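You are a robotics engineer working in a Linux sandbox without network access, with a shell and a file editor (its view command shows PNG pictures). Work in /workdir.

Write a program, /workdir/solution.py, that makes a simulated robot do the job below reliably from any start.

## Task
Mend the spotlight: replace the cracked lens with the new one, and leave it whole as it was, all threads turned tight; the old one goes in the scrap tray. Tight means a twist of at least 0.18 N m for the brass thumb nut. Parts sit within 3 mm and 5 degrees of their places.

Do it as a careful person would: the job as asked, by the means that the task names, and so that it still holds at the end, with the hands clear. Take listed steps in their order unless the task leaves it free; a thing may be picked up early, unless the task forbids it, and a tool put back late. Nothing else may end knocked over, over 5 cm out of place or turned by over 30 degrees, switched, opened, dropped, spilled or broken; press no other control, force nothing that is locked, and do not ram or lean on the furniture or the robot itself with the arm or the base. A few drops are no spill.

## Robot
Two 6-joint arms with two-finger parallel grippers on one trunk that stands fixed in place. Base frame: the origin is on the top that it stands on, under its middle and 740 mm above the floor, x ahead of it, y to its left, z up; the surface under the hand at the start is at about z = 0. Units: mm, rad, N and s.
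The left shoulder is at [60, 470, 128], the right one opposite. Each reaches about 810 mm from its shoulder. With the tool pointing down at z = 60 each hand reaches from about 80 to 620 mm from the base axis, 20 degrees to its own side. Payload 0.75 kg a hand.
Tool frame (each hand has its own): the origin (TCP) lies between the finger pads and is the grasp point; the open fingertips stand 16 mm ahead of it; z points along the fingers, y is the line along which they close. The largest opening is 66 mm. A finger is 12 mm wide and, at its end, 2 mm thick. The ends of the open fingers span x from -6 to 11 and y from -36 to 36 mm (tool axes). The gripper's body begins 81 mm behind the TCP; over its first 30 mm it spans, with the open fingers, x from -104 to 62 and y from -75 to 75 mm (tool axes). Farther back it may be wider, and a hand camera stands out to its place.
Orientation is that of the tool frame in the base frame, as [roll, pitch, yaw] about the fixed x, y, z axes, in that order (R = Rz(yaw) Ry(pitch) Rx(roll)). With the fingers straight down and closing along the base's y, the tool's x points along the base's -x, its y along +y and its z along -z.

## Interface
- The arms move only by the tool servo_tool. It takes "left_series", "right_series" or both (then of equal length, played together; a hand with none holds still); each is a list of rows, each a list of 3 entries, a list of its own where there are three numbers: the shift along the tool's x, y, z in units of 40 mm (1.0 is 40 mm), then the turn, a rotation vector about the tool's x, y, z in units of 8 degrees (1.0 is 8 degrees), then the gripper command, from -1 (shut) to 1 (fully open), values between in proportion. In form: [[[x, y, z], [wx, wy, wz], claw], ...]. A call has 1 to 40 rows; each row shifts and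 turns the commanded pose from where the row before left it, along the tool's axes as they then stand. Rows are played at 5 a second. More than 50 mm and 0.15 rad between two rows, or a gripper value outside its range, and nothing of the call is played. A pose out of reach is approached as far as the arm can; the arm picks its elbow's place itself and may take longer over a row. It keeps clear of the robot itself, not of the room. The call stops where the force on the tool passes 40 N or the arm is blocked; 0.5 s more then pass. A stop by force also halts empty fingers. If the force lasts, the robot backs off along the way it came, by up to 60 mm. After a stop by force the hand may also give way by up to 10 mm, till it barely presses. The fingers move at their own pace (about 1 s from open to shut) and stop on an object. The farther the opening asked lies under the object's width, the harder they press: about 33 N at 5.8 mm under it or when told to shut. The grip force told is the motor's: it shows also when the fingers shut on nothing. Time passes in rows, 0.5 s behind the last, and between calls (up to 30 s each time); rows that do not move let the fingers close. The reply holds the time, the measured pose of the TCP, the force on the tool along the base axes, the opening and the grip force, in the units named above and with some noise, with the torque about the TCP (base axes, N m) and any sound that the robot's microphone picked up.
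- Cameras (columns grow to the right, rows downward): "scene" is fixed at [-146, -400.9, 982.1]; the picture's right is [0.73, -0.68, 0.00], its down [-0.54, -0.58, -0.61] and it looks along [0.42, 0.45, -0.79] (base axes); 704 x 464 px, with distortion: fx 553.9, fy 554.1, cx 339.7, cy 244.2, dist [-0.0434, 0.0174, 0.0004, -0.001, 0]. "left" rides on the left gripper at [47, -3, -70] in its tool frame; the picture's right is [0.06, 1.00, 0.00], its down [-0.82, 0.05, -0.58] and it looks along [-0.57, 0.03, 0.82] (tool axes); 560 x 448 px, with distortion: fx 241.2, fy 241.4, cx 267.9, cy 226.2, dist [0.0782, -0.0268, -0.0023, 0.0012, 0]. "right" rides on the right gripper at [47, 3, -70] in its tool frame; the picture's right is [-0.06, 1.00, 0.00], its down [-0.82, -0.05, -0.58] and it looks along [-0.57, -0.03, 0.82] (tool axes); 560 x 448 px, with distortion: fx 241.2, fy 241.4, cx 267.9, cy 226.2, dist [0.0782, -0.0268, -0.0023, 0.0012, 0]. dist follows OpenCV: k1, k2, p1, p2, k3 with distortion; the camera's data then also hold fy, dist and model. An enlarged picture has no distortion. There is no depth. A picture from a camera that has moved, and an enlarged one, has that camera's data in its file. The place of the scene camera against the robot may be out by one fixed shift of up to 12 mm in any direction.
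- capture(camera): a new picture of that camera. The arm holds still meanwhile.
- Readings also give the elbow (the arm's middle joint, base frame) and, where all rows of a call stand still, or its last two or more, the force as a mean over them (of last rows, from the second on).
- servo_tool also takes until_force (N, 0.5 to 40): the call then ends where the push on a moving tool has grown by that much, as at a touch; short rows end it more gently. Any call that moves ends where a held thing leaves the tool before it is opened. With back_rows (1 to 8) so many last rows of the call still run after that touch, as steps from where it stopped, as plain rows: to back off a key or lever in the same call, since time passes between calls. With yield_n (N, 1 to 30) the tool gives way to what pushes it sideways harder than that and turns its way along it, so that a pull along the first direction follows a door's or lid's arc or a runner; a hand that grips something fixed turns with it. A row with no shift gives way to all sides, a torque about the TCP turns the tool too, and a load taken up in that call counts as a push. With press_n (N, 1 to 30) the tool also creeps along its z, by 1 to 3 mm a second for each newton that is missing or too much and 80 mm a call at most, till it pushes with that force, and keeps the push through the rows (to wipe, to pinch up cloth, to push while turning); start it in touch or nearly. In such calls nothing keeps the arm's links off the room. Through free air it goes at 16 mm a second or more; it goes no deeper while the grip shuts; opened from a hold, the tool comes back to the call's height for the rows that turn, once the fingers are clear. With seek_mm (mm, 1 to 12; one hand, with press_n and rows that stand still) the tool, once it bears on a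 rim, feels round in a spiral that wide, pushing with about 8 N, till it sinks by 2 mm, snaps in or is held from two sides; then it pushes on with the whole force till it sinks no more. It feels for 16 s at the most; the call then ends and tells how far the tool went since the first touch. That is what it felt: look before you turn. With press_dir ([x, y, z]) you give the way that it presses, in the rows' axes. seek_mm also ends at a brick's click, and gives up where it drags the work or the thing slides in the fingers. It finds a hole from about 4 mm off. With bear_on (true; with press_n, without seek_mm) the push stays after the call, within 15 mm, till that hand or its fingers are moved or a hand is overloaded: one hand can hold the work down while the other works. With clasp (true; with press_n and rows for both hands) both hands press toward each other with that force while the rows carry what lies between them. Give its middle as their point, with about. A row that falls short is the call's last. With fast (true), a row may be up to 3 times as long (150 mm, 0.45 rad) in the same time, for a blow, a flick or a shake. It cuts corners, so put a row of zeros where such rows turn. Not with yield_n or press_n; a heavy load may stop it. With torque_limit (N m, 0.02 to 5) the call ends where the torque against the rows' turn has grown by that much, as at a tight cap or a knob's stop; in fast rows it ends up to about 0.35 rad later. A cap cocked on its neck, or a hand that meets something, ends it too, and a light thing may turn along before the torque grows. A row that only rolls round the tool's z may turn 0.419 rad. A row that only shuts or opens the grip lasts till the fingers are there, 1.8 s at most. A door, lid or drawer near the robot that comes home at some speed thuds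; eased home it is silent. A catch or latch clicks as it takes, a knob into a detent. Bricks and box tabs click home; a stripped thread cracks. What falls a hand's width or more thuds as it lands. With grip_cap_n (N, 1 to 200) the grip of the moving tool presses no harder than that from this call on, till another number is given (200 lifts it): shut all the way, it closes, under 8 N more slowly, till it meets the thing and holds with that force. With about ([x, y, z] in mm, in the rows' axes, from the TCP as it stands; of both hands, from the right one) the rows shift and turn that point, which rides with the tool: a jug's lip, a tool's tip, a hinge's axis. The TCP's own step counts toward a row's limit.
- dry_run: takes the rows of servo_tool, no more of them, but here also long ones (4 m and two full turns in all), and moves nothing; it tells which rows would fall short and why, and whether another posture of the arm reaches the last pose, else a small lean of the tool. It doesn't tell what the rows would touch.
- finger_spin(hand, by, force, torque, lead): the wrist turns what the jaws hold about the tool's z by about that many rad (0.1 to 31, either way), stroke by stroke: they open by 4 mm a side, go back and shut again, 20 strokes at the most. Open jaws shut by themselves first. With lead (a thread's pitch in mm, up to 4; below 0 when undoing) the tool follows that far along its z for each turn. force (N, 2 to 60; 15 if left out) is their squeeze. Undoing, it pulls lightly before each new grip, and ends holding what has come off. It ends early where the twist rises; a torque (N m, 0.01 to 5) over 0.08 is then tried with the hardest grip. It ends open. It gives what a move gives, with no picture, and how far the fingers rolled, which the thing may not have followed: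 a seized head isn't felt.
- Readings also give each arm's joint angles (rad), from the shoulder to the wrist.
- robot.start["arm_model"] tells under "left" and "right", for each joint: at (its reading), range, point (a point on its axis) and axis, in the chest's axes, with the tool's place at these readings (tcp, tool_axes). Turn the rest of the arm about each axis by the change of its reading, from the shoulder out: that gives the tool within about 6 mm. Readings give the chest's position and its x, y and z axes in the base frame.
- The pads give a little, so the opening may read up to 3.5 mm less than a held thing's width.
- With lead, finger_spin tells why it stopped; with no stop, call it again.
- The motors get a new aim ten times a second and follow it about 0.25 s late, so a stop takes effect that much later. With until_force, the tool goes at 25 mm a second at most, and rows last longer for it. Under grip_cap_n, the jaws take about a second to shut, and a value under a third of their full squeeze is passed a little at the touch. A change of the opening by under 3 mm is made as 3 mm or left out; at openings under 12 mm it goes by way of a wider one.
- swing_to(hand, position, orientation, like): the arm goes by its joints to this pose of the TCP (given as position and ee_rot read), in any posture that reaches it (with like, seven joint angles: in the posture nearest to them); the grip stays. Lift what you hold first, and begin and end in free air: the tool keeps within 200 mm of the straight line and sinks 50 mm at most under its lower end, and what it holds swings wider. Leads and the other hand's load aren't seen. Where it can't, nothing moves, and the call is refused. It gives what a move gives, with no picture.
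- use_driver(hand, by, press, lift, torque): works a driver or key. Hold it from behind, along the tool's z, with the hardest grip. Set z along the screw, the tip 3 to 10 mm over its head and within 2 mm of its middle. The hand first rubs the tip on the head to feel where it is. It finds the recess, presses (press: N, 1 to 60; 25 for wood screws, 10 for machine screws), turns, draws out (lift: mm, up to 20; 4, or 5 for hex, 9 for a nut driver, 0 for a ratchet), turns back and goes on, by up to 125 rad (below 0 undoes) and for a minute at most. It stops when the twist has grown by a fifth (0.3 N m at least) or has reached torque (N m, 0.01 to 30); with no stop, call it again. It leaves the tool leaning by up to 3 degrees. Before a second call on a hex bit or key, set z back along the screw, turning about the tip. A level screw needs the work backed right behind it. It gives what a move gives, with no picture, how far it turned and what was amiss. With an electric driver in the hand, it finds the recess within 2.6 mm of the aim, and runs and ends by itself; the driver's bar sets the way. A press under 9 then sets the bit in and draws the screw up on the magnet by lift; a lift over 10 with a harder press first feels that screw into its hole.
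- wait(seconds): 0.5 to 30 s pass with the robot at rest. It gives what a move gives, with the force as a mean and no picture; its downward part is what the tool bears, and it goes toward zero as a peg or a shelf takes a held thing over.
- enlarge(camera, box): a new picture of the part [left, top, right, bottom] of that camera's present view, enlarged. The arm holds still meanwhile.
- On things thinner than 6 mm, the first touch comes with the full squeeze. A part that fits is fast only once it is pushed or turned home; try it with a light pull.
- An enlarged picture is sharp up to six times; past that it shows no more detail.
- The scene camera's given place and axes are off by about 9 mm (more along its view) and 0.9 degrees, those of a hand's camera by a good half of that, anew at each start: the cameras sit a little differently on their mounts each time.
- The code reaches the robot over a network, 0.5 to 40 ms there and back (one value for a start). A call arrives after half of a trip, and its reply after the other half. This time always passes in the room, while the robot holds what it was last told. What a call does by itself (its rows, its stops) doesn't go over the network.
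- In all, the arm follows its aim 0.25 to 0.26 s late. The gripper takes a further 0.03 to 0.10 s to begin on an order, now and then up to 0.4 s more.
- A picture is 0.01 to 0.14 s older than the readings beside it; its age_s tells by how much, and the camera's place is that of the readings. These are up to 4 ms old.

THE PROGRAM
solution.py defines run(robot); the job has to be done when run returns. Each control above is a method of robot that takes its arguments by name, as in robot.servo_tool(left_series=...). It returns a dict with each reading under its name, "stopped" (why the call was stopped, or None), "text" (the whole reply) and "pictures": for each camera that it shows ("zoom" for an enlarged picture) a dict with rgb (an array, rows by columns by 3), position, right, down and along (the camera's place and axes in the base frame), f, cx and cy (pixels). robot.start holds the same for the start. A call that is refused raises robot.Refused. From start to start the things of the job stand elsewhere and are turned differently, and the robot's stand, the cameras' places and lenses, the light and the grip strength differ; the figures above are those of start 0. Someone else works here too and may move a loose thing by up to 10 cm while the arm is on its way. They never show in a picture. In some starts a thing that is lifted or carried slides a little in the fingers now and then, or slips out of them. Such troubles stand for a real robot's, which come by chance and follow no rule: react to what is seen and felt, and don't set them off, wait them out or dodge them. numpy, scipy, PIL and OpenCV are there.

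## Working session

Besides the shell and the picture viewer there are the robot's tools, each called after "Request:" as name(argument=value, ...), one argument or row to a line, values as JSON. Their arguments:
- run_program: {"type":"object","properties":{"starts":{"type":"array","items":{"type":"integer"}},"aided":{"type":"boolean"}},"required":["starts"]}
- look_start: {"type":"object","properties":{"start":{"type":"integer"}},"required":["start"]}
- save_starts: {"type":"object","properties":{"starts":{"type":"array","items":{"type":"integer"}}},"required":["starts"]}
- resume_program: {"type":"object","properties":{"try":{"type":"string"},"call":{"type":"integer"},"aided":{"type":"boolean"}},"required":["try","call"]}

Start 0 reads:
time: 0.0
left_position: [300.8, 470.1, 345.1]
left_ee_rot: [3.14, -0.018, -3.138]
left_wrist_force: [-0.1, -0.1, -0.8]
left_moment: [0.0, -0.02, -0.01]
left_width: 66.0
left_grip_force: 0.0
left_joint angles: [0.002, -0.307, 0.0, 1.492, -0.002, 1.974, 0.003]
left_elbow: [26.2, 469.9, 432.1]
right_position: [290.0, -203.6, 349.8]
right_ee_rot: [-3.126, -0.014, -3.138]
right_wrist_force: [-0.2, 0.3, 0.3]
right_moment: [0.03, -0.03, 0.0]
right_width: 66.0
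right_grip_force: 0.1
right_joint angles: [0.859, 0.084, 0.0, 1.049, 0.002, 2.03, 0.855]
right_elbow: [115.0, -405.9, 421.9]
chest position: [0.1, -0.1, 128.0]
chest axes: [[1.0, -0.0002, 0.0], [0.0002, 1.0, 0.0], [0.0, 0.0, 1.0]]
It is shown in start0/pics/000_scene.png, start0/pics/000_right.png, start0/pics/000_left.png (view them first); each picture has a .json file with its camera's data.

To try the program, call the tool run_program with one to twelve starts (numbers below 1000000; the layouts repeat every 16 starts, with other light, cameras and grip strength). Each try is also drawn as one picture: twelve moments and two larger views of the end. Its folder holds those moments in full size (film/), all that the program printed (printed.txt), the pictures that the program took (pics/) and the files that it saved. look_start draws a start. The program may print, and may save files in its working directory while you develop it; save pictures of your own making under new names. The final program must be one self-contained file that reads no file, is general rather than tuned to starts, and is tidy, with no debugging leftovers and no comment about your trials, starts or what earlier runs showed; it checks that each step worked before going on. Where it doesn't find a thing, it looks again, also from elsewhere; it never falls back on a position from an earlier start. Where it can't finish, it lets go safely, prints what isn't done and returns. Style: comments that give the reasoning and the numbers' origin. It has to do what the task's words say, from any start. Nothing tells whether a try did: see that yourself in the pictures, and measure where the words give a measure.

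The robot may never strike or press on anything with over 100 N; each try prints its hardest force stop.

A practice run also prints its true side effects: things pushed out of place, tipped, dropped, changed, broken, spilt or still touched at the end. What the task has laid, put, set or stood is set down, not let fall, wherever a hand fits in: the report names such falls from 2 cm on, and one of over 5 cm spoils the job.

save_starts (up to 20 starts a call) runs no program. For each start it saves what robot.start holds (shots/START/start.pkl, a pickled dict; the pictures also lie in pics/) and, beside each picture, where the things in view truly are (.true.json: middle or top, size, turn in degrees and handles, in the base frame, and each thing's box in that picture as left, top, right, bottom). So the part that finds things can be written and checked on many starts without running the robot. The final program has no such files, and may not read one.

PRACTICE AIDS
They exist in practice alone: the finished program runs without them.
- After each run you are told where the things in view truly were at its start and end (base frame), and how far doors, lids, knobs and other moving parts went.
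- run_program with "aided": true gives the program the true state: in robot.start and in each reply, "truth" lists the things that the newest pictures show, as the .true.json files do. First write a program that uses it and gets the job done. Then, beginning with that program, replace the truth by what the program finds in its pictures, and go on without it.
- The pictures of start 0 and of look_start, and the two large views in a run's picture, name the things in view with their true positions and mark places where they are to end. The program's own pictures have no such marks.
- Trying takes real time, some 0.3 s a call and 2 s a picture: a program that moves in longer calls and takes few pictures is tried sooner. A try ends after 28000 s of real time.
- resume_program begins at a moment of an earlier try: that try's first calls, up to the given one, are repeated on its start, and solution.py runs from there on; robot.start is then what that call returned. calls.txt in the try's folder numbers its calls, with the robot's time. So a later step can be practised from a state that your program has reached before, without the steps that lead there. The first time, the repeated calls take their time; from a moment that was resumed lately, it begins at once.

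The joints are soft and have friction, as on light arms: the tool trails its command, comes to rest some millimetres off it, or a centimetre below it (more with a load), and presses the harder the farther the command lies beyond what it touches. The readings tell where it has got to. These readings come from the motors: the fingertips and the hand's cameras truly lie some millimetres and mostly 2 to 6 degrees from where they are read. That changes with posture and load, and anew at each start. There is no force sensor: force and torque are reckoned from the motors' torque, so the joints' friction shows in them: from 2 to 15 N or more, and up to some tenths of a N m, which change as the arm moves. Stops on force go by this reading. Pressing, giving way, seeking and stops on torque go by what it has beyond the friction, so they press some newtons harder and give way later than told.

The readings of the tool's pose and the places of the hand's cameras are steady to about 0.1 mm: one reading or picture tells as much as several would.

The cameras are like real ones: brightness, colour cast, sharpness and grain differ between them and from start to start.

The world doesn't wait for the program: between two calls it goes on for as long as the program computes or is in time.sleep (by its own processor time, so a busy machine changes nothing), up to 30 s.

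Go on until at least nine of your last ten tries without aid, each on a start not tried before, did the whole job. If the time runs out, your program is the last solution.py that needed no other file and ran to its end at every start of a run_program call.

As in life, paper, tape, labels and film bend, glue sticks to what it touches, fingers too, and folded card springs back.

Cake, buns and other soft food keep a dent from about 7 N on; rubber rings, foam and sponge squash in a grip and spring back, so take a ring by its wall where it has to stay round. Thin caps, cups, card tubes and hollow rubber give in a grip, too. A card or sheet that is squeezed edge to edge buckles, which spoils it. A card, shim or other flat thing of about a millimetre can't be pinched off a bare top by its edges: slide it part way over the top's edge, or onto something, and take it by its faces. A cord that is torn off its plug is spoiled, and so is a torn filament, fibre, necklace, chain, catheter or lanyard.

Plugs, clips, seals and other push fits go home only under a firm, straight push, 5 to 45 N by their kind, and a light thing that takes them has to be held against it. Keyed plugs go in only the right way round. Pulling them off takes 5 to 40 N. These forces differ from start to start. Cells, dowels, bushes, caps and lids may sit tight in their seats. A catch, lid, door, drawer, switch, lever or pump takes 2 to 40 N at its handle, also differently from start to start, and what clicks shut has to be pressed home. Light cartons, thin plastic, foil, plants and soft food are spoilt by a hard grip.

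```bash
cd /workdir; ls -laR . | head -50; cat start0/pics/*.json; nproc; free -g; python3 -c "import cv2, scipy, numpy; print(cv2.__version__, scipy.__version__, numpy.__version__)"
```

```text
.:
total 16
drwxr-xr-x  4 agent agent 4096 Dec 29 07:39 .
drwxr-xr-x 22 root  root  4096 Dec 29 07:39 ..
drwxr-xr-x  2 agent agent 4096 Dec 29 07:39 pics
drwxr-xr-x  3 agent agent 4096 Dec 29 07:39 start0

./pics:
total 8
drwxr-xr-x 2 agent agent 4096 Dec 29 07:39 .
drwxr-xr-x 4 agent agent 4096 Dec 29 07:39 ..

./start0:
total 12
drwxr-xr-x 3 agent agent 4096 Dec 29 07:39 .
drwxr-xr-x 4 agent agent 4096 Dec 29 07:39 ..
drwxr-xr-x 2 agent agent 4096 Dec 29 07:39 pics

./start0/pics:
total 1116
drwxr-xr-x 2 agent agent   4096 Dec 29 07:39 .
drwxr-xr-x 3 agent agent   4096 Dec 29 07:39 ..
-rw-r--r-- 1 agent agent    272 Jan  1  1970 000_left.json
-rw-r--r-- 1 agent agent 308005 Jan  1  1970 000_left.png
-rw-r--r-- 1 agent agent    277 Jan  1  1970 000_right.json
-rw-r--r-- 1 agent agent 300776 Jan  1  1970 000_right.png
-rw-r--r-- 1 agent agent    273 Jan  1  1970 000_scene.json
-rw-r--r-- 1 agent agent 505730 Jan  1  1970 000_scene.png
{"position": [255.0, 466.0, 416.0], "right": [-0.0632, 0.998, 0.0048], "down": [0.8256, 0.0496, 0.5621], "along": [0.5607, 0.0394, -0.827], "f": 241.2, "cx": 267.9, "cy": 226.2, "fy": 241.4, "dist": [0.0782, -0.0268, -0.0023, 0.0012, 0], "model": "radial", "age_s": 0.048}{"position": [244.1, -200.8, 420.5], "right": [0.0554, 0.9983, -0.0141], "down": [0.8244, -0.0378, 0.5647], "along": [0.5633, -0.0429, -0.8251], "f": 241.2, "cx": 267.9, "cy": 226.2, "fy": 241.4, "dist": [0.0782, -0.0268, -0.0023, 0.0012, 0], "model": "radial", "age_s": 0.027}{"position": [-146.0, -400.9, 982.1], "right": [0.7309, -0.6825, 0.0], "down": [-0.5412, -0.5796, -0.6093],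 "along": [0.4158, 0.4453, -0.793], "f": 553.9, "cx": 339.7, "cy": 244.2, "fy": 554.1, "dist": [-0.0434, 0.0174, 0.0004, -0.001, 0], "model": "radial", "age_s": 0.03}2
               total        used        free      shared  buff/cache   available
Mem:               3           0           3           0           0           3
Swap:              0           0           0
4.12.0 1.16.1 2.3.5
```

View /workdir/start0/pics/000_scene.png

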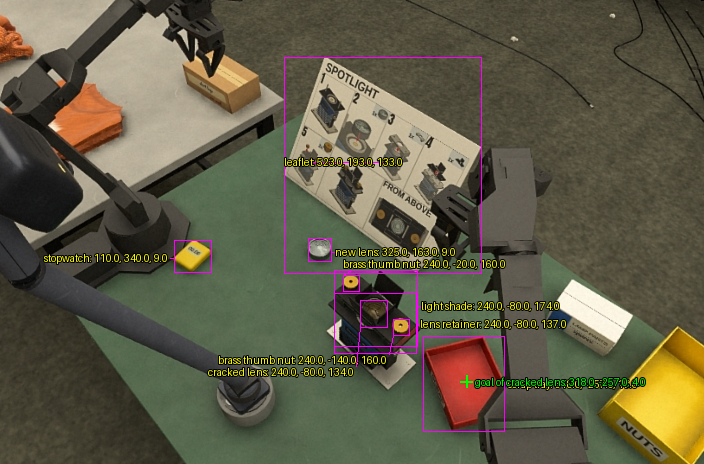

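View /workdir/start0/pics/000_right.png

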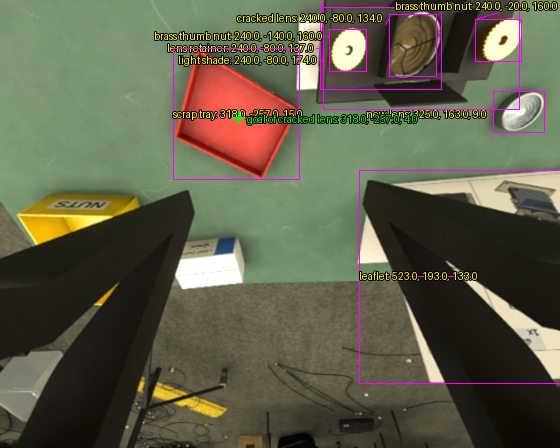

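View /workdir/start0/pics/000_left.png

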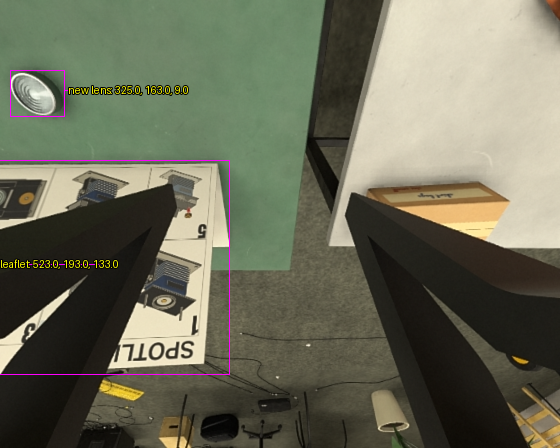

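Request:
save_starts(
  starts=[0,1,2,3,4,5,6,7,8,9,10,11,12,13,14,15],
)

```text
shots/0: start.pkl, pics/000_scene.true.json, pics/000_right.true.json, pics/000_left.true.json
shots/1: start.pkl, pics/000_scene.true.json, pics/000_right.true.json, pics/000_left.true.json
shots/2: start.pkl, pics/000_scene.true.json, pics/000_right.true.json, pics/000_left.true.json
shots/3: start.pkl, pics/000_scene.true.json, pics/000_right.true.json, pics/000_left.true.json
shots/4: start.pkl, pics/000_scene.true.json, pics/000_right.true.json, pics/000_left.true.json
shots/5: start.pkl, pics/000_scene.true.json, pics/000_right.true.json, pics/000_left.true.json
shots/6: start.pkl, pics/000_scene.true.json, pics/000_right.true.json, pics/000_left.true.json
shots/7: start.pkl, pics/000_scene.true.json, pics/000_right.true.json, pics/000_left.true.json
shots/8: start.pkl, pics/000_scene.true.json, pics/000_right.true.json, pics/000_left.true.json
shots/9: start.pkl, pics/000_scene.true.json, pics/000_right.true.json, pics/000_left.true.json
shots/10: start.pkl, pics/000_scene.true.json, pics/000_right.true.json, pics/000_left.true.json
shots/11: start.pkl, pics/000_scene.true.json, pics/000_right.true.json, pics/000_left.true.json
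shots/12: start.pkl, pics/000_scene.true.json, pics/000_right.true.json, pics/000_left.true.json
shots/13: start.pkl, pics/000_scene.true.json, pics/000_right.true.json, pics/000_left.true.json
shots/14: start.pkl, pics/000_scene.true.json, pics/000_right.true.json, pics/000_left.true.json
shots/15: start.pkl, pics/000_scene.true.json, pics/000_right.true.json, pics/000_left.true.json
```

```bash
cd /workdir; ls -R shots | head -40; cat shots/0/pics/*scene*.true.json
```

```text
shots:
0
1
10
11
12
13
14
15
2
3
4
5
6
7
8
9

shots/0:
pics
start.pkl

shots/0/pics:
000_left.json
000_left.png
000_left.true.json
000_right.json
000_right.png
000_right.true.json
000_scene.json
000_scene.png
000_scene.true.json

shots/1:
pics
start.pkl

shots/1/pics:
000_left.json
000_left.png
{"time_s": 0.0, "things": [{"name": "new lens", "centre": [325.0, 163.0, 9.0], "size": [52.0, 52.0, 18.0], "yaw": 29.0, "tilt": 0, "foot_top_z": [0.0, 18.0], "box": [308, 238, 331, 261]}, {"name": "lens retainer", "centre": [240.0, -80.0, 137.0], "size": [146.0, 56.0, 23.0], "yaw": -90.0, "tilt": 0, "foot_top_z": [125.0, 148.0], "box": [334, 293, 416, 353]}, {"name": "light shade", "centre": [240.0, -80.0, 174.0], "size": [146.0, 77.0, 53.0], "yaw": -90.0, "tilt": 0, "foot_top_z": [148.0, 201.0], "box": [334, 270, 417, 346]}, {"name": "brass thumb nut", "centre": [240.0, -20.0, 160.0], "size": [26.0, 26.0, 17.0], "yaw": -90.0, "tilt": 0, "foot_top_z": [152.0, 169.0], "box": [343, 275, 359, 291]}, {"name": "brass thumb nut", "centre": [240.0, -140.0, 160.0], "size": [26.0, 26.0, 17.0], "yaw": -90.0, "tilt": 0, "foot_top_z": [152.0, 169.0], "box": [393, 319, 409, 335]}, {"name": "cracked lens", "centre": [240.0, -80.0, 134.0], "size": [52.0, 52.0, 18.0], "yaw": -90.0, "tilt": 0, "foot_top_z": [125.0, 143.0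], "box": [360, 300, 387, 327]}, {"name": "scrap tray", "top": [318.0, -257.0, 4.0], "size": [138.0, 108.0], "yaw": -119.0}, {"name": "scrap tray", "centre": [318.0, -257.0, 15.0], "size": [150.0, 120.0, 30.0], "yaw": -119.0, "tilt": 0, "foot_top_z": [0.0, 30.0], "box": [423, 336, 504, 431]}, {"name": "stopwatch", "centre": [110.0, 340.0, 9.0], "size": [54.0, 66.0, 18.0], "yaw": -78.0, "tilt": 0, "foot_top_z": [0.0, 18.0], "box": [174, 240, 211, 272]}, {"name": "leaflet", "centre": [523.0, 193.0, 133.0], "size": [420.0, 193.0, 265.0], "yaw": -87.0, "tilt": 0, "foot_top_z": [0.0, 265.0], "box": [284, 57, 481, 273]}]}
```

```bash
cd /workdir; cat > show_truth.py <<'E'
import json,sys
for s in sys.argv[1:]:
    seen={}
    for cam in ['scene','left','right']:
        t=json.load(open(f'shots/{s}/pics/000_{cam}.true.json'))
        for th in t['things']:
            k=(th['name'],tuple(th.get('centre',th.get('top'))))
            seen.setdefault(k,[th,[]])[1].append(cam[0])
    print('start',s)
    for k,(th,c) in sorted(seen.items()):
        if 'top' in th: continue
        print('   ',th['name'],th.get('centre'),th['size'],th['yaw'],''.join(c))
E
python3 show_truth.py $(seq 0 15)
python3 - <<'E'
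import pickle
d=pickle.load(open('/workdir/shots/0/start.pkl','rb'))
for k,v in d.items():
    if k!='pictures': print(k,':',v)
for k,v in d['pictures'].items(): print(k,{a:b for a,b in v.items() if a!='rgb'})
E
```

```text
start 0
    brass thumb nut [240.0, -140.0, 160.0] [26.0, 26.0, 17.0] -90.0 slr
    brass thumb nut [240.0, -20.0, 160.0] [26.0, 26.0, 17.0] -90.0 slr
    cracked lens [240.0, -80.0, 134.0] [52.0, 52.0, 18.0] -90.0 slr
    leaflet [523.0, 193.0, 133.0] [420.0, 193.0, 265.0] -87.0 slr
    lens retainer [240.0, -80.0, 137.0] [146.0, 56.0, 23.0] -90.0 slr
    light shade [240.0, -80.0, 174.0] [146.0, 77.0, 53.0] -90.0 slr
    new lens [325.0, 163.0, 9.0] [52.0, 52.0, 18.0] 29.0 slr
    scrap tray [318.0, -257.0, 15.0] [150.0, 120.0, 30.0] -119.0 slr
    stopwatch [110.0, 340.0, 9.0] [54.0, 66.0, 18.0] -78.0 slr
start 1
    brass thumb nut [290.0, -140.0, 160.0] [26.0, 26.0, 17.0] -90.0 slr
    brass thumb nut [290.0, -20.0, 160.0] [26.0, 26.0, 17.0] -90.0 slr
    cracked lens [290.0, -80.0, 134.0] [52.0, 52.0, 18.0] -90.0 slr
    lens retainer [290.0, -80.0, 137.0] [146.0, 56.0, 23.0] -90.0 slr
    light shade [290.0, -80.0, 174.0] [146.0, 77.0, 53.0] -90.0 slr
    new lens [295.0, 115.0, 9.0] [52.0, 52.0, 18.0] -91.0 slr
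    scrap tray [466.0, -253.0, 15.0] [150.0, 120.0, 30.0] -115.0 slr
    stopwatch [160.0, 340.0, 9.0] [54.0, 66.0, 18.0] -78.0 slr
start 2
    brass thumb nut [290.0, -140.0, 160.0] [26.0, 26.0, 17.0] -90.0 slr
    brass thumb nut [290.0, -20.0, 160.0] [26.0, 26.0, 17.0] -90.0 slr
    cracked lens [290.0, -80.0, 134.0] [52.0, 52.0, 18.0] -90.0 slr
    leaflet [555.0, 238.0, 133.0] [420.0, 193.0, 265.0] -110.0 slr
    lens retainer [290.0, -80.0, 137.0] [146.0, 56.0, 23.0] -90.0 slr
    light shade [290.0, -80.0, 174.0] [146.0, 77.0, 53.0] -90.0 slr
    new lens [154.0, -2.0, 9.0] [52.0, 52.0, 18.0] 41.0 slr
    scrap tray [449.0, -336.0, 15.0] [150.0, 120.0, 30.0] -99.0 slr
    stopwatch [160.0, 340.0, 9.0] [54.0, 66.0, 18.0] -78.0 slr
start 3
    brass thumb nut [290.0, -140.0, 160.0] [26.0, 26.0, 17.0] -90.0 slr
    brass thumb nut [290.0, -20.0, 160.0] [26.0, 26.0, 17.0] -90.0 slr
    cracked lens [290.0, -80.0, 134.0] [52.0, 52.0, 18.0] -90.0 slr
    leaflet [461.0, 282.0, 133.0] [420.0, 193.0, 265.0] -94.0 slr
    lens retainer [290.0, -80.0, 137.0] [146.0, 56.0, 23.0] -90.0 slr
    light shade [290.0, -80.0, 174.0] [146.0, 77.0, 53.0] -90.0 slr
    new lens [144.0, -21.0, 9.0] [52.0, 52.0, 18.0] -130.0 slr
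    scrap tray [247.0, -292.0, 15.0] [150.0, 120.0, 30.0] -96.0 slr
    stopwatch [160.0, 340.0, 9.0] [54.0, 66.0, 18.0] -78.0 slr
start 4
    brass thumb nut [290.0, -140.0, 160.0] [26.0, 26.0, 17.0] -90.0 slr
    brass thumb nut [290.0, -20.0, 160.0] [26.0, 26.0, 17.0] -90.0 slr
    cracked lens [290.0, -80.0, 134.0] [52.0, 52.0, 18.0] -90.0 slr
    leaflet [497.0, 292.0, 133.0] [420.0, 193.0, 265.0] -110.0 slr
    lens retainer [290.0, -80.0, 137.0] [146.0, 56.0, 23.0] -90.0 slr
    light shade [290.0, -80.0, 174.0] [146.0, 77.0, 53.0] -90.0 slr
    new lens [168.0, 29.0, 9.0] [52.0, 52.0, 18.0] 120.0 slr
    scrap tray [386.0, -383.0, 15.0] [150.0, 120.0, 30.0] -103.0 slr
    stopwatch [160.0, 340.0, 9.0] [54.0, 66.0, 18.0] -78.0 slr
start 5
    brass thumb nut [290.0, -140.0, 160.0] [26.0, 26.0, 17.0] -90.0 slr
    brass thumb nut [290.0, -20.0, 160.0] [26.0, 26.0, 17.0] -90.0 slr
    cracked lens [290.0, -80.0, 134.0] [52.0, 52.0, 18.0] -90.0 slr
    leaflet [449.0, 315.0, 133.0] [420.0, 193.0, 265.0] -89.0 slr
    lens retainer [290.0, -80.0, 137.0] [146.0, 56.0, 23.0] -90.0 slr
    light shade [290.0, -80.0, 174.0] [146.0, 77.0, 53.0] -90.0 slr
    new lens [246.0, -220.0, 9.0] [52.0, 52.0, 18.0] -28.0 slr
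    scrap tray [490.0, -336.0, 15.0] [150.0, 120.0, 30.0] -87.0 slr
    stopwatch [160.0, 340.0, 9.0] [54.0, 66.0, 18.0] -78.0 slr
start 6
    brass thumb nut [290.0, -140.0, 160.0] [26.0, 26.0, 17.0] -90.0 slr
    brass thumb nut [290.0, -20.0, 160.0] [26.0, 26.0, 17.0] -90.0 slr
    cracked lens [290.0, -80.0, 134.0] [52.0, 52.0, 18.0] -90.0 slr
    lens retainer [290.0, -80.0, 137.0] [146.0, 56.0, 23.0] -90.0 slr
    light shade [290.0, -80.0, 174.0] [146.0, 77.0, 53.0] -90.0 slr
    new lens [175.0, -58.0, 9.0] [52.0, 52.0, 18.0] 95.0 slr
    scrap tray [377.0, -350.0, 15.0] [150.0, 120.0, 30.0] -95.0 slr
    stopwatch [160.0, 340.0, 9.0] [54.0, 66.0, 18.0] -78.0 slr
start 7
    brass thumb nut [290.0, -140.0, 160.0] [26.0, 26.0, 17.0] -90.0 slr
    brass thumb nut [290.0, -20.0, 160.0] [26.0, 26.0, 17.0] -90.0 slr
    cracked lens [290.0, -80.0, 134.0] [52.0, 52.0, 18.0] -90.0 slr
    leaflet [482.0, 243.0, 133.0] [420.0, 193.0, 265.0] -94.0 slr
    lens retainer [290.0, -80.0, 137.0] [146.0, 56.0, 23.0] -90.0 slr
    light shade [290.0, -80.0, 174.0] [146.0, 77.0, 53.0] -90.0 slr
    new lens [168.0, -59.0, 9.0] [52.0, 52.0, 18.0] 176.0 slr
    scrap tray [303.0, -338.0, 15.0] [150.0, 120.0, 30.0] -119.0 slr
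start 8
    brass thumb nut [290.0, -140.0, 160.0] [26.0, 26.0, 17.0] -90.0 slr
    brass thumb nut [290.0, -20.0, 160.0] [26.0, 26.0, 17.0] -90.0 slr
    cracked lens [290.0, -80.0, 134.0] [52.0, 52.0, 18.0] -90.0 slr
    leaflet [564.0, 208.0, 133.0] [420.0, 193.0, 265.0] -96.0 slr
    lens retainer [290.0, -80.0, 137.0] [146.0, 56.0, 23.0] -90.0 slr
    light shade [290.0, -80.0, 174.0] [146.0, 77.0, 53.0] -90.0 slr
    new lens [286.0, 87.0, 9.0] [52.0, 52.0, 18.0] -161.0 slr
    scrap tray [387.0, -330.0, 15.0] [150.0, 120.0, 30.0] -74.0 slr
    stopwatch [160.0, 340.0, 9.0] [54.0, 66.0, 18.0] -78.0 slr
start 9
    brass thumb nut [290.0, -140.0, 160.0] [26.0, 26.0, 17.0] -90.0 slr
    brass thumb nut [290.0, -20.0, 160.0] [26.0, 26.0, 17.0] -90.0 slr
    cracked lens [290.0, -80.0, 134.0] [52.0, 52.0, 18.0] -90.0 slr
    leaflet [520.0, 222.0, 133.0] [420.0, 193.0, 265.0] -74.0 slr
    lens retainer [290.0, -80.0, 137.0] [146.0, 56.0, 23.0] -90.0 slr
    light shade [290.0, -80.0, 174.0] [146.0, 77.0, 53.0] -90.0 slr
    new lens [398.0, -106.0, 9.0] [52.0, 52.0, 18.0] 155.0 slr
    scrap tray [489.0, -314.0, 15.0] [150.0, 120.0, 30.0] -87.0 slr
    stopwatch [160.0, 340.0, 9.0] [54.0, 66.0, 18.0] -78.0 slr
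start 10
    brass thumb nut [290.0, -140.0, 160.0] [26.0, 26.0, 17.0] -90.0 slr
    brass thumb nut [290.0, -20.0, 160.0] [26.0, 26.0, 17.0] -90.0 slr
    cracked lens [290.0, -80.0, 134.0] [52.0, 52.0, 18.0] -90.0 slr
    lens retainer [290.0, -80.0, 137.0] [146.0, 56.0, 23.0] -90.0 slr
    light shade [290.0, -80.0, 174.0] [146.0, 77.0, 53.0] -90.0 slr
    new lens [432.0, 71.0, 9.0] [52.0, 52.0, 18.0] -49.0 slr
    scrap tray [461.0, -279.0, 15.0] [150.0, 120.0, 30.0] -67.0 slr
    stopwatch [160.0, 340.0, 9.0] [54.0, 66.0, 18.0] -78.0 slr
start 11
    brass thumb nut [290.0, -140.0, 160.0] [26.0, 26.0, 17.0] -90.0 slr
    brass thumb nut [290.0, -20.0, 160.0] [26.0, 26.0, 17.0] -90.0 slr
    cracked lens [290.0, -80.0, 134.0] [52.0, 52.0, 18.0] -90.0 slr
    leaflet [542.0, 238.0, 133.0] [420.0, 193.0, 265.0] -85.0 slr
    lens retainer [290.0, -80.0, 137.0] [146.0, 56.0, 23.0] -90.0 slr
    light shade [290.0, -80.0, 174.0] [146.0, 77.0, 53.0] -90.0 slr
    new lens [288.0, 76.0, 9.0] [52.0, 52.0, 18.0] 167.0 slr
    scrap tray [320.0, -293.0, 15.0] [150.0, 120.0, 30.0] -98.0 slr
start 12
    brass thumb nut [290.0, -140.0, 160.0] [26.0, 26.0, 17.0] -90.0 slr
    brass thumb nut [290.0, -20.0, 160.0] [26.0, 26.0, 17.0] -90.0 slr
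    cracked lens [290.0, -80.0, 134.0] [52.0, 52.0, 18.0] -90.0 slr
    lens retainer [290.0, -80.0, 137.0] [146.0, 56.0, 23.0] -90.0 slr
    light shade [290.0, -80.0, 174.0] [146.0, 77.0, 53.0] -90.0 slr
    new lens [342.0, 68.0, 9.0] [52.0, 52.0, 18.0] -11.0 slr
    scrap tray [411.0, -340.0, 15.0] [150.0, 120.0, 30.0] -72.0 slr
    stopwatch [160.0, 340.0, 9.0] [54.0, 66.0, 18.0] -78.0 slr
start 13
    brass thumb nut [290.0, -140.0, 160.0] [26.0, 26.0, 17.0] -90.0 slr
    brass thumb nut [290.0, -20.0, 160.0] [26.0, 26.0, 17.0] -90.0 slr
    cracked lens [290.0, -80.0, 134.0] [52.0, 52.0, 18.0] -90.0 slr
    leaflet [508.0, 306.0, 133.0] [420.0, 193.0, 265.0] -89.0 slr
    lens retainer [290.0, -80.0, 137.0] [146.0, 56.0, 23.0] -90.0 slr
    light shade [290.0, -80.0, 174.0] [146.0, 77.0, 53.0] -90.0 slr
    new lens [238.0, 46.0, 9.0] [52.0, 52.0, 18.0] -156.0 slr
    scrap tray [355.0, -311.0, 15.0] [150.0, 120.0, 30.0] -123.0 slr
    stopwatch [160.0, 340.0, 9.0] [54.0, 66.0, 18.0] -78.0 slr
start 14
    brass thumb nut [290.0, -140.0, 160.0] [26.0, 26.0, 17.0] -90.0 slr
    brass thumb nut [290.0, -20.0, 160.0] [26.0, 26.0, 17.0] -90.0 slr
    cracked lens [290.0, -80.0, 134.0] [52.0, 52.0, 18.0] -90.0 slr
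    lens retainer [290.0, -80.0, 137.0] [146.0, 56.0, 23.0] -90.0 slr
    light shade [290.0, -80.0, 174.0] [146.0, 77.0, 53.0] -90.0 slr
    new lens [191.0, -4.0, 9.0] [52.0, 52.0, 18.0] 142.0 slr
    scrap tray [462.0, -259.0, 15.0] [150.0, 120.0, 30.0] -108.0 slr
    stopwatch [160.0, 340.0, 9.0] [54.0, 66.0, 18.0] -78.0 slr
start 15
    brass thumb nut [290.0, -140.0, 160.0] [26.0, 26.0, 17.0] -90.0 slr
    brass thumb nut [290.0, -20.0, 160.0] [26.0, 26.0, 17.0] -90.0 slr
    cracked lens [290.0, -80.0, 134.0] [52.0, 52.0, 18.0] -90.0 slr
    leaflet [547.0, 313.0, 133.0] [420.0, 193.0, 265.0] -91.0 slr
    lens retainer [290.0, -80.0, 137.0] [146.0, 56.0, 23.0] -90.0 slr
    light shade [290.0, -80.0, 174.0] [146.0, 77.0, 53.0] -90.0 slr
    new lens [374.0, 43.0, 9.0] [52.0, 52.0, 18.0] -86.0 slr
    scrap tray [250.0, -302.0, 15.0] [150.0, 120.0, 30.0] -123.0 slr
    stopwatch [160.0, 340.0, 9.0] [54.0, 66.0, 18.0] -78.0 slr
stopped : None
text : time: 0.0
left_position: [300.8, 470.1, 345.1]
left_ee_rot: [3.14, -0.018, -3.138]
left_wrist_force: [-0.1, -0.1, -0.8]
left_moment: [0.0, -0.02, -0.01]
left_width: 66.0
left_grip_force: 0.0
left_joint angles: [0.002, -0.307, 0.0, 1.492, -0.002, 1.974, 0.003]
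left_elbow: [26.2, 469.9, 432.1]
right_position: [290.0, -203.6, 349.8]
right_ee_rot: [-3.126, -0.014, -3.138]
right_wrist_force: [-0.2, 0.3, 0.3]
right_moment: [0.03, -0.03, 0.0]
right_width: 66.0
right_grip_force: 0.1
right_joint angles: [0.859, 0.084, 0.0, 1.049, 0.002, 2.03, 0.855]
right_elbow: [115.0, -405.9, 421.9]
chest position: [0.1, -0.1, 128.0]
chest axes: [[1.0, -0.0002, 0.0], [0.0002, 1.0, 0.0], [0.0, 0.0, 1.0]]
time : 0.0
left_position : [300.8, 470.1, 345.1]
left_ee_rot : [3.14, -0.018, -3.138]
left_wrist_force : [-0.1, -0.1, -0.8]
left_moment : [0.0, -0.02, -0.01]
left_width : 66.0
left_grip_force : 0.0
left_joint angles : [0.002, -0.307, 0.0, 1.492, -0.002, 1.974, 0.003]
left_elbow : [26.2, 469.9, 432.1]
right_position : [290.0, -203.6, 349.8]
right_ee_rot : [-3.126, -0.014, -3.138]
right_wrist_force : [-0.2, 0.3, 0.3]
right_moment : [0.03, -0.03, 0.0]
right_width : 66.0
right_grip_force : 0.1
right_joint angles : [0.859, 0.084, 0.0, 1.049, 0.002, 2.03, 0.855]
right_elbow : [115.0, -405.9, 421.9]
chest position : [0.1, -0.1, 128.0]
chest axes : [[1.0, -0.0002, 0.0], [0.0002, 1.0, 0.0], [0.0, 0.0, 1.0]]
arm_model : {'left': {'at': [0.0014, -0.3077, 0.00017, 1.49313, -0.00209, 1.97379, 0.00314], 'range': [[-3.05433, 3.05433], [-1.81514, 1.22173], [0.0, 0.0], [0.03491, 3.10669], [-3.05433, 3.05433], [-1.8326, 2.19911], [-3.05433, 3.05433]], 'point': [[60.0, 470.0, -48.0], [60.0, 470.0, 0.0], [60.0, 470.0, 0.0], [25.9, 470.0, 304.0], [211.2, 469.8, 379.2], [303.9, 469.6, 416.8], [302.1, 469.8, 312.0]], 'axis': [[0.0, 0.0, -1.0], [0.0014, 1.0, 0.0], [0.0, 0.0, 0.0], [0.0014, 1.0, 0.0], [-0.9267, 0.0013, -0.3759], [0.0007, 1.0, 0.0019], [0.0176, -0.0019, 0.9998]], 'slides': [False, False, False, False, False, False, False], 'tcp': [300.5, 470.0, 217.0], 'tool_axes':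 [[-0.9999, -0.0033, 0.0168], [-0.0033, 1.0, 0.002], [-0.0168, 0.0019, -0.9999]]}, 'right': {'at': [0.85923, 0.08378, 0.0, 1.04842, 0.00105, 2.03052, 0.85451], 'range': [[-3.05433, 3.05433], [-1.81514, 1.22173], [0.0, 0.0], [0.03491, 3.10669], [-3.05433, 3.05433], [-1.8326, 2.19911], [-3.05433, 3.05433]], 'point': [[60.0, -470.0, -48.0], [60.0, -470.0, 0.0], [60.0, -470.0, 0.0], [115.1, -406.1, 294.0], [233.4, -268.9, 378.9], [292.5, -200.4, 421.4], [291.0, -202.0, 316.7]], 'axis': [[0.0, 0.0, 1.0], [-0.7573, 0.6531, 0.0], [0.0, 0.0, 0.0], [-0.7573, 0.6531, 0.0], [0.5912, 0.6856, 0.4247], [-0.7576, 0.6528, 0.0009], [-0.0144, -0.0154, -0.9998]], 'slides': [False, False, False, False, False, False, False], 'tcp': [289.7, -203.5, 221.7], 'tool_axes': [[-0.9999, -0.0042, 0.0137], [-0.0044, 0.9999, -0.0153], [-0.0136, -0.0154, -0.9998]]}}
scene {'position': array([-146. , -400.9,  982.1]), 'right': array([ 0.7309, -0.6825,  0.    ]), 'down': array([-0.5412, -0.5796, -0.6093]), 'along': array([ 0.4158,  0.4453, -0.793 ]), 'f': 553.9, 'cx': 339.7, 'cy': 244.2, 'fy': 554.1, 'dist': array([-0.0434,  0.0174,  0.0004, -0.001 ,  0.    ]), 'model': 'radial', 'age_s': 0.03}
right {'position': array([ 244.1, -200.8,  420.5]), 'right': array([ 0.0554,  0.9983, -0.0141]), 'down': array([ 0.8244, -0.0378,  0.5647]), 'along': array([ 0.5633, -0.0429, -0.8251]), 'f': 241.2, 'cx': 267.9, 'cy': 226.2, 'fy': 241.4, 'dist': array([ 0.0782, -0.0268, -0.0023,  0.0012,  0.    ]), 'model': 'radial', 'age_s': 0.027}
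left {'position': array([255., 466., 416.]), 'right': array([-0.0632,  0.998 ,  0.0048]), 'down': array([0.8256, 0.0496, 0.5621]), 'along': array([ 0.5607,  0.0394, -0.827 ]), 'f': 241.2, 'cx': 267.9, 'cy': 226.2, 'fy': 241.4, 'dist': array([ 0.0782, -0.0268, -0.0023,  0.0012,  0.    ]), 'model': 'radial', 'age_s': 0.048}
```

```bash
cd /workdir; python3 - <<'E'
import cv2,numpy as np
for k in range(4):
    ims=[cv2.imread(f'shots/{s}/pics/000_scene.png') for s in range(4*k,4*k+4)]
    cv2.imwrite(f'pics/m{k}.png',np.vstack([np.hstack(ims[:2]),np.hstack(ims[2:])]))
E
```

```text
(no output)
```

View /workdir/pics/m0.png

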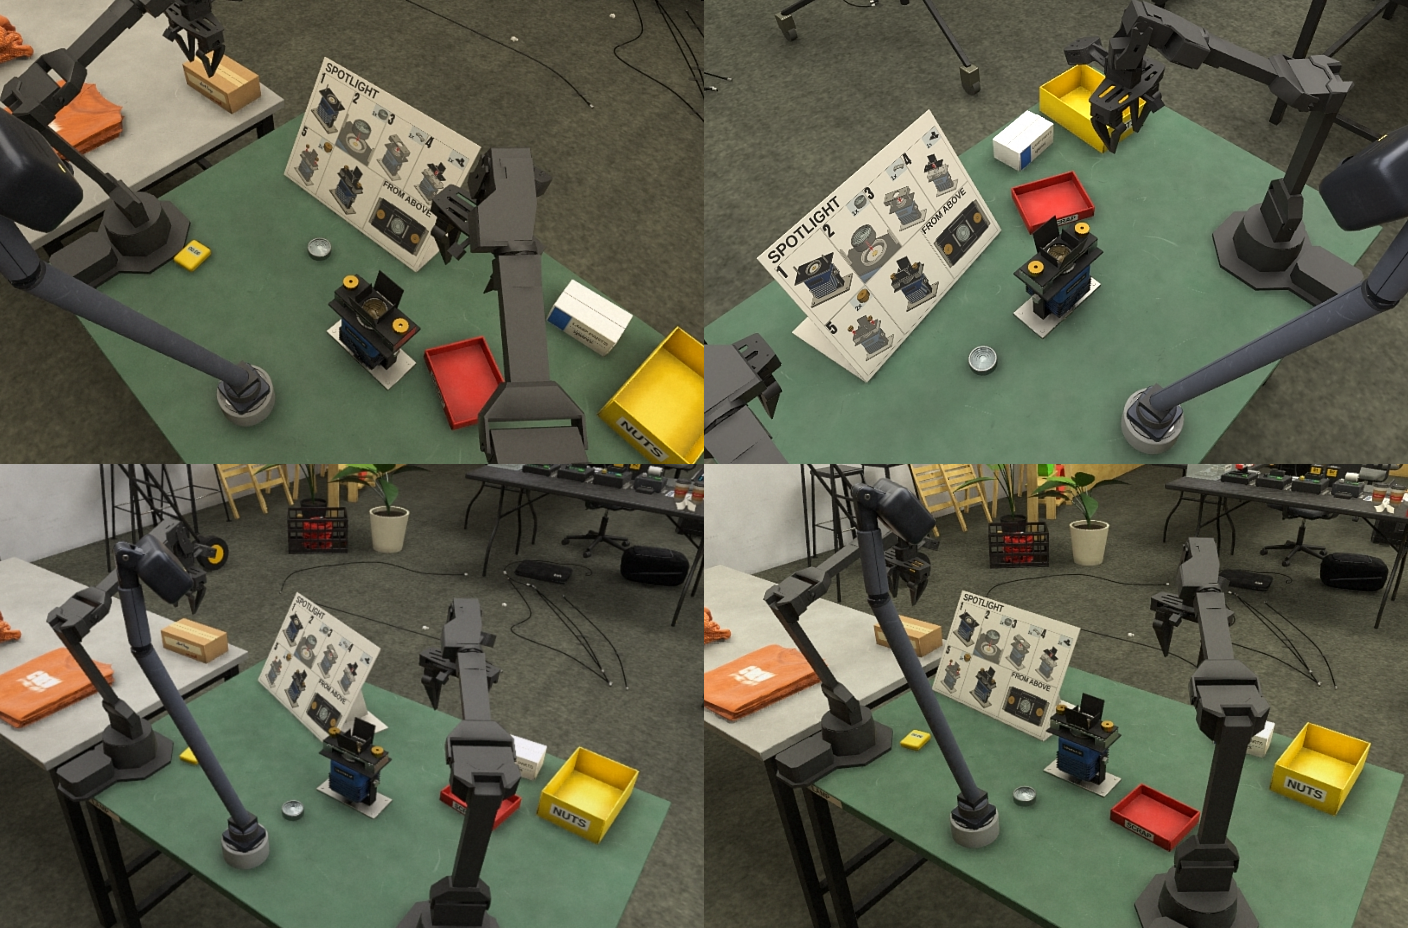

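View /workdir/pics/m1.png

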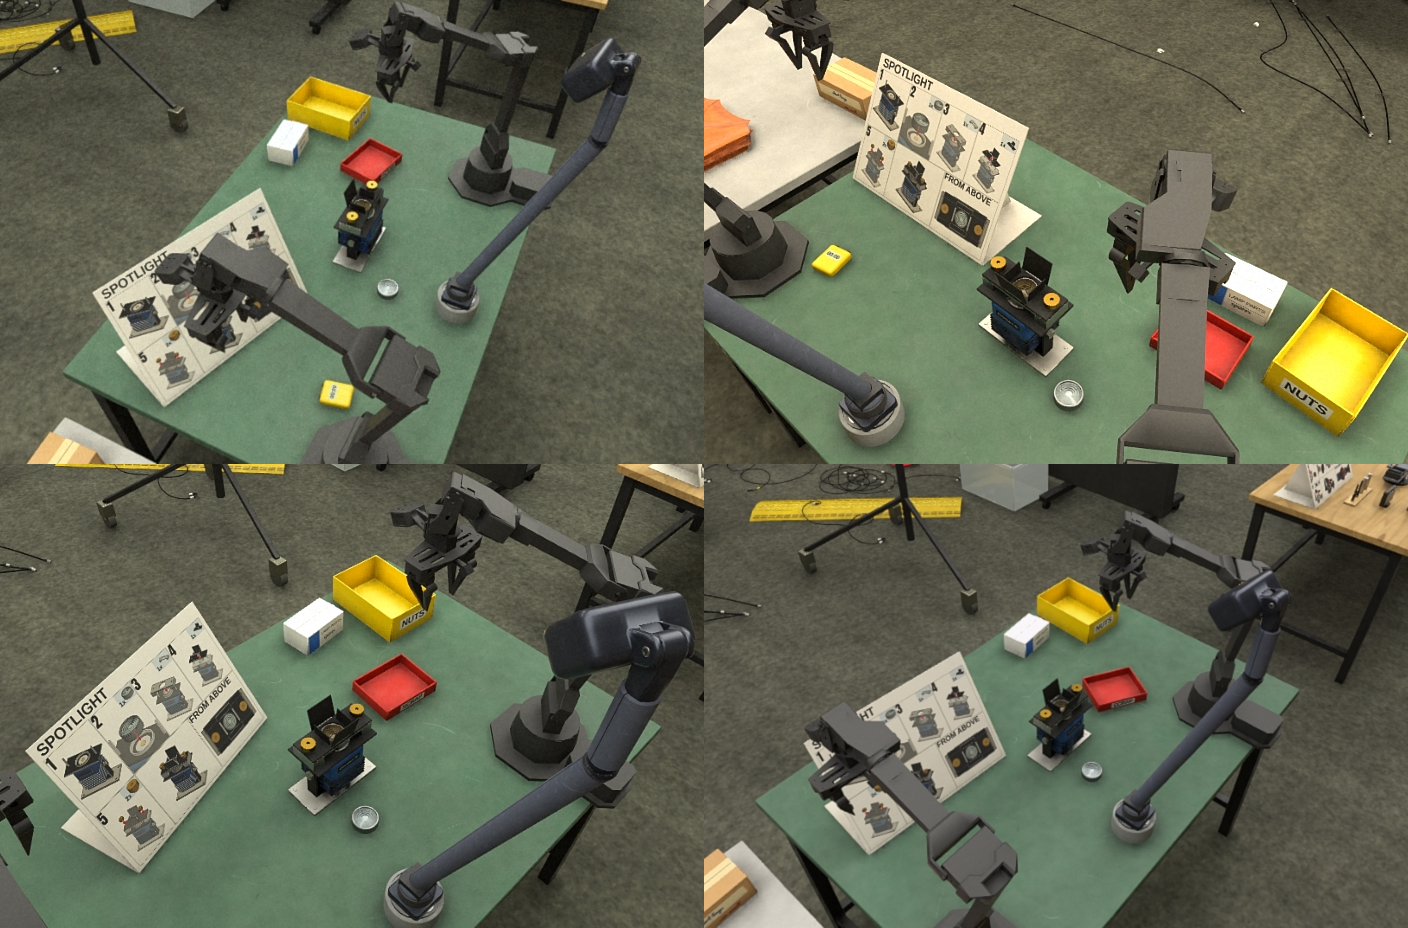

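View /workdir/pics/m2.png

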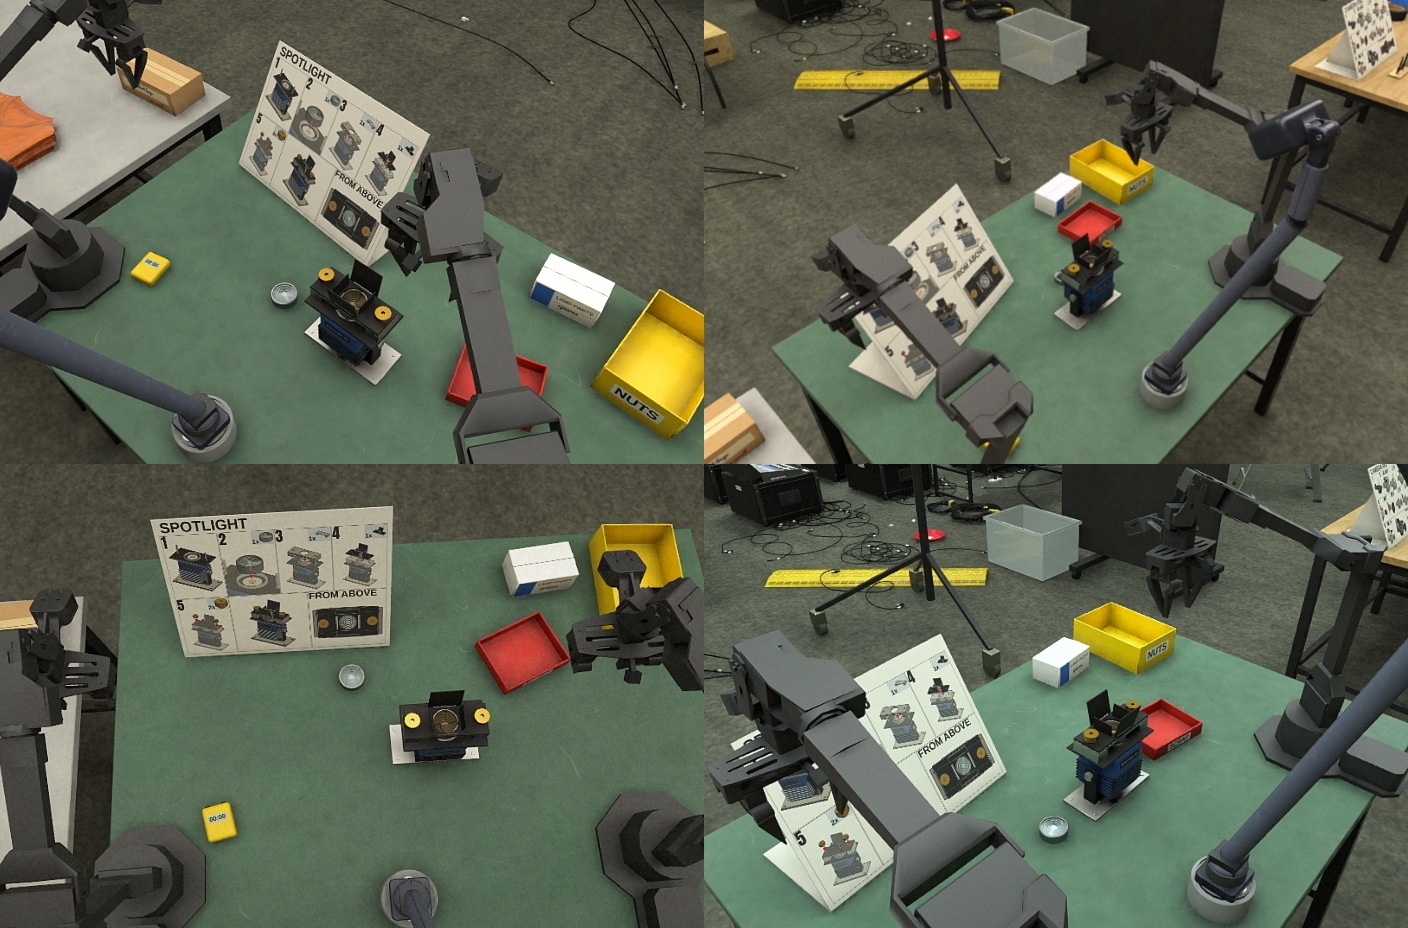

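View /workdir/pics/m3.png

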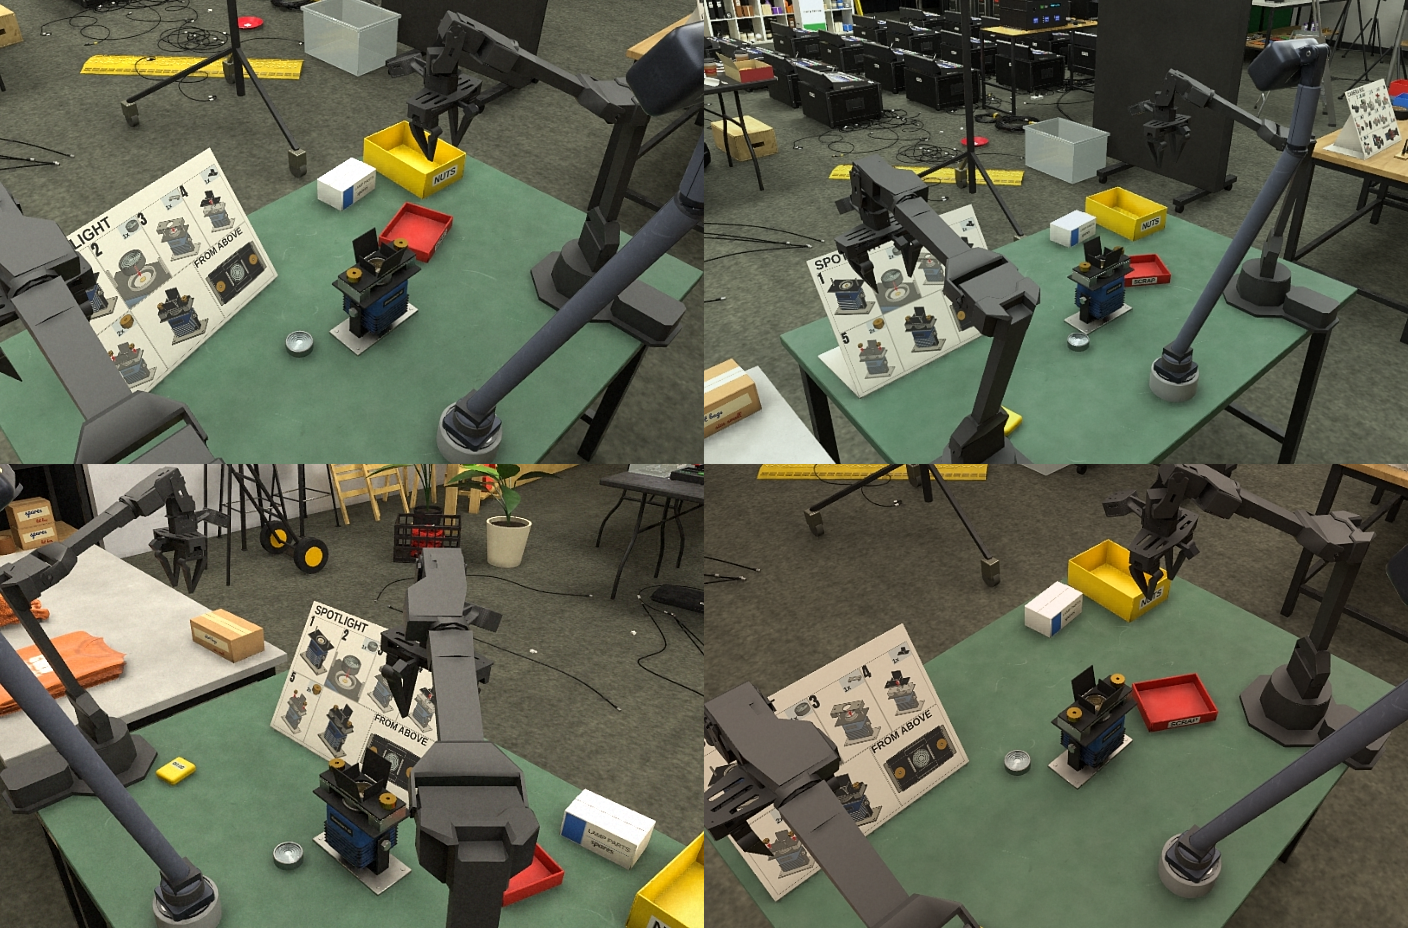

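```bash
cd /workdir; cat > solution.py <<'E'
import numpy as np, cv2
def run(robot):
    import inspect
    print([m for m in dir(robot) if not m.startswith('_')])
    boxes={'leaf':[150,40,400,200],'l1':[160,65,280,135],'l2':[270,55,395,130],'l3':[170,125,310,195],'l4':[300,120,395,190],'spot':[385,215,500,310],'lens':[325,190,380,235]}
    for k,b in boxes.items():
        r=robot.enlarge(camera='scene',box=b)
        p=r['pictures']['zoom']
        print(k,p['rgb'].shape,{a:v for a,v in p.items() if a!='rgb'}, r['text'][:300])
        cv2.imwrite(f'z_{k}.png',p['rgb'][:,:,::-1])
E
```

```text
(no output)
```

Request:
run_program(
  starts=[10],
)

```text
start 10: the program ran to its end; ended at 0 s after 7 calls; force stops 0; side effects: none; picture: runs/002_start10/film.png
truly, at the start (base frame, mm): new lens middle [432.0, 71.0, 9.0], turned -49.0 degrees; lens retainer middle [290.0, -80.0, 137.0], turned -90.0 degrees; light shade middle [290.0, -80.0, 174.0], turned -90.0 degrees; brass thumb nut middle [290.0, -20.0, 160.0], turned -90.0 degrees; brass thumb nut middle [290.0, -140.0, 160.0], turned -90.0 degrees; cracked lens middle [290.0, -80.0, 134.0], turned -90.0 degrees; scrap tray top [461.0, -279.0, 4.0], turned -67.0 degrees; scrap tray middle [461.0, -279.0, 15.0], turned -67.0 degrees; stopwatch middle [160.0, 340.0, 9.0], turned -78.0 degrees
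truly, at the end (base frame, mm): new lens middle [432.0, 71.0, 9.0], turned -49.0 degrees; lens retainer middle [290.0, -80.0, 137.0], turned -90.0 degrees; light shade middle [290.0, -80.0, 174.0], turned -90.0 degrees; brass thumb nut middle [290.0, -20.0, 160.0], turned -90.0 degrees; brass thumb nut middle [290.0, -140.0, 160.0], turned -90.0 degrees; cracked lens middle [290.0, -80.0, 134.0], turned -90.0 degrees; scrap tray top [461.0, -279.0, 4.0], turned -67.0 degrees; scrap tray middle [461.0, -279.0, 15.0], turned -67.0 degrees; stopwatch middle [160.0, 340.0, 9.0], turned -78.0 degrees
['Refused', 'start']
leaf (461, 704, 3) {'position': array([   6.7,  120.4, 1174.3]), 'right': array([-0.0687, -0.9976,  0.    ]), 'down': array([-0.9561,  0.0658, -0.2855]), 'along': array([ 0.2848, -0.0196, -0.9584]), 'f': 1729.4, 'cx': 534.1, 'cy': 579.9, 'age_s': 0.067} 2.80 times; it has an f, cx and cy of its own
l1 (461, 704, 3) {'position': array([   6.7,  120.4, 1174.3]), 'right': array([-0.0687, -0.9976,  0.    ]), 'down': array([-0.9561,  0.0658, -0.2855]), 'along': array([ 0.2848, -0.0196, -0.9584]), 'f': 3597.5, 'cx': 1051.6, 'cy': 1072.9, 'age_s': 0.08} 5.82 times; it has an f, cx and cy of its own
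l2 (461, 704, 3) {'position': array([   6.7,  120.4, 1174.3]), 'right': array([-0.0687, -0.9976,  0.    ]), 'down': array([-0.9561,  0.0658, -0.2855]), 'along': array([ 0.2848, -0.0196, -0.9584]), 'f': 3468.2, 'cx': 392.1, 'cy': 1083.9, 'age_s': 0.073} 5.61 times; it has an f, cx and cy of its own
l3 (461, 704, 3) {'position': array([   6.7,  120.4, 1174.3]), 'right': array([-0.0687, -0.9976,  0.    ]), 'down': array([-0.9561,  0.0658, -0.2855]), 'along': array([ 0.2848, -0.0196, -0.9584]), 'f': 3094.0, 'cx': 852.3, 'cy': 652.9, 'age_s': 0.077} 5.00 times; it has an f, cx and cy of its own
l4 (461, 704, 3) {'position': array([   6.7,  120.4, 1174.3]), 'right': array([-0.0687, -0.9976,  0.    ]), 'down': array([-0.9561,  0.0658, -0.2855]), 'along': array([ 0.2848, -0.0196, -0.9584]), 'f': 4055.4, 'cx': 300.4, 'cy': 816.2, 'age_s': 0.08} 6.56 times; it has an f, cx and cy of its own
spot (461, 704, 3) {'position': array([   6.7,  120.4, 1174.3]), 'right': array([-0.0687, -0.9976,  0.    ]), 'down': array([-0.9561,  0.0658, -0.2855]), 'along': array([ 0.2848, -0.0196, -0.9584]), 'f': 2989.0, 'cx': -146.4, 'cy': 141.7, 'age_s': 0.073} 4.83 times; it has an f, cx and cy of its own
lens (461, 704, 3) {'position': array([   6.7,  120.4, 1174.3]), 'right': array([-0.0687, -0.9976,  0.    ]), 'down': array([-0.9561,  0.0658, -0.2855]), 'along': array([ 0.2848, -0.0196, -0.9584]), 'f': 6329.2, 'cx': 220.5, 'cy': 554.8, 'age_s': 0.067} 10.23 times; it has an f, cx and cy of its own
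```

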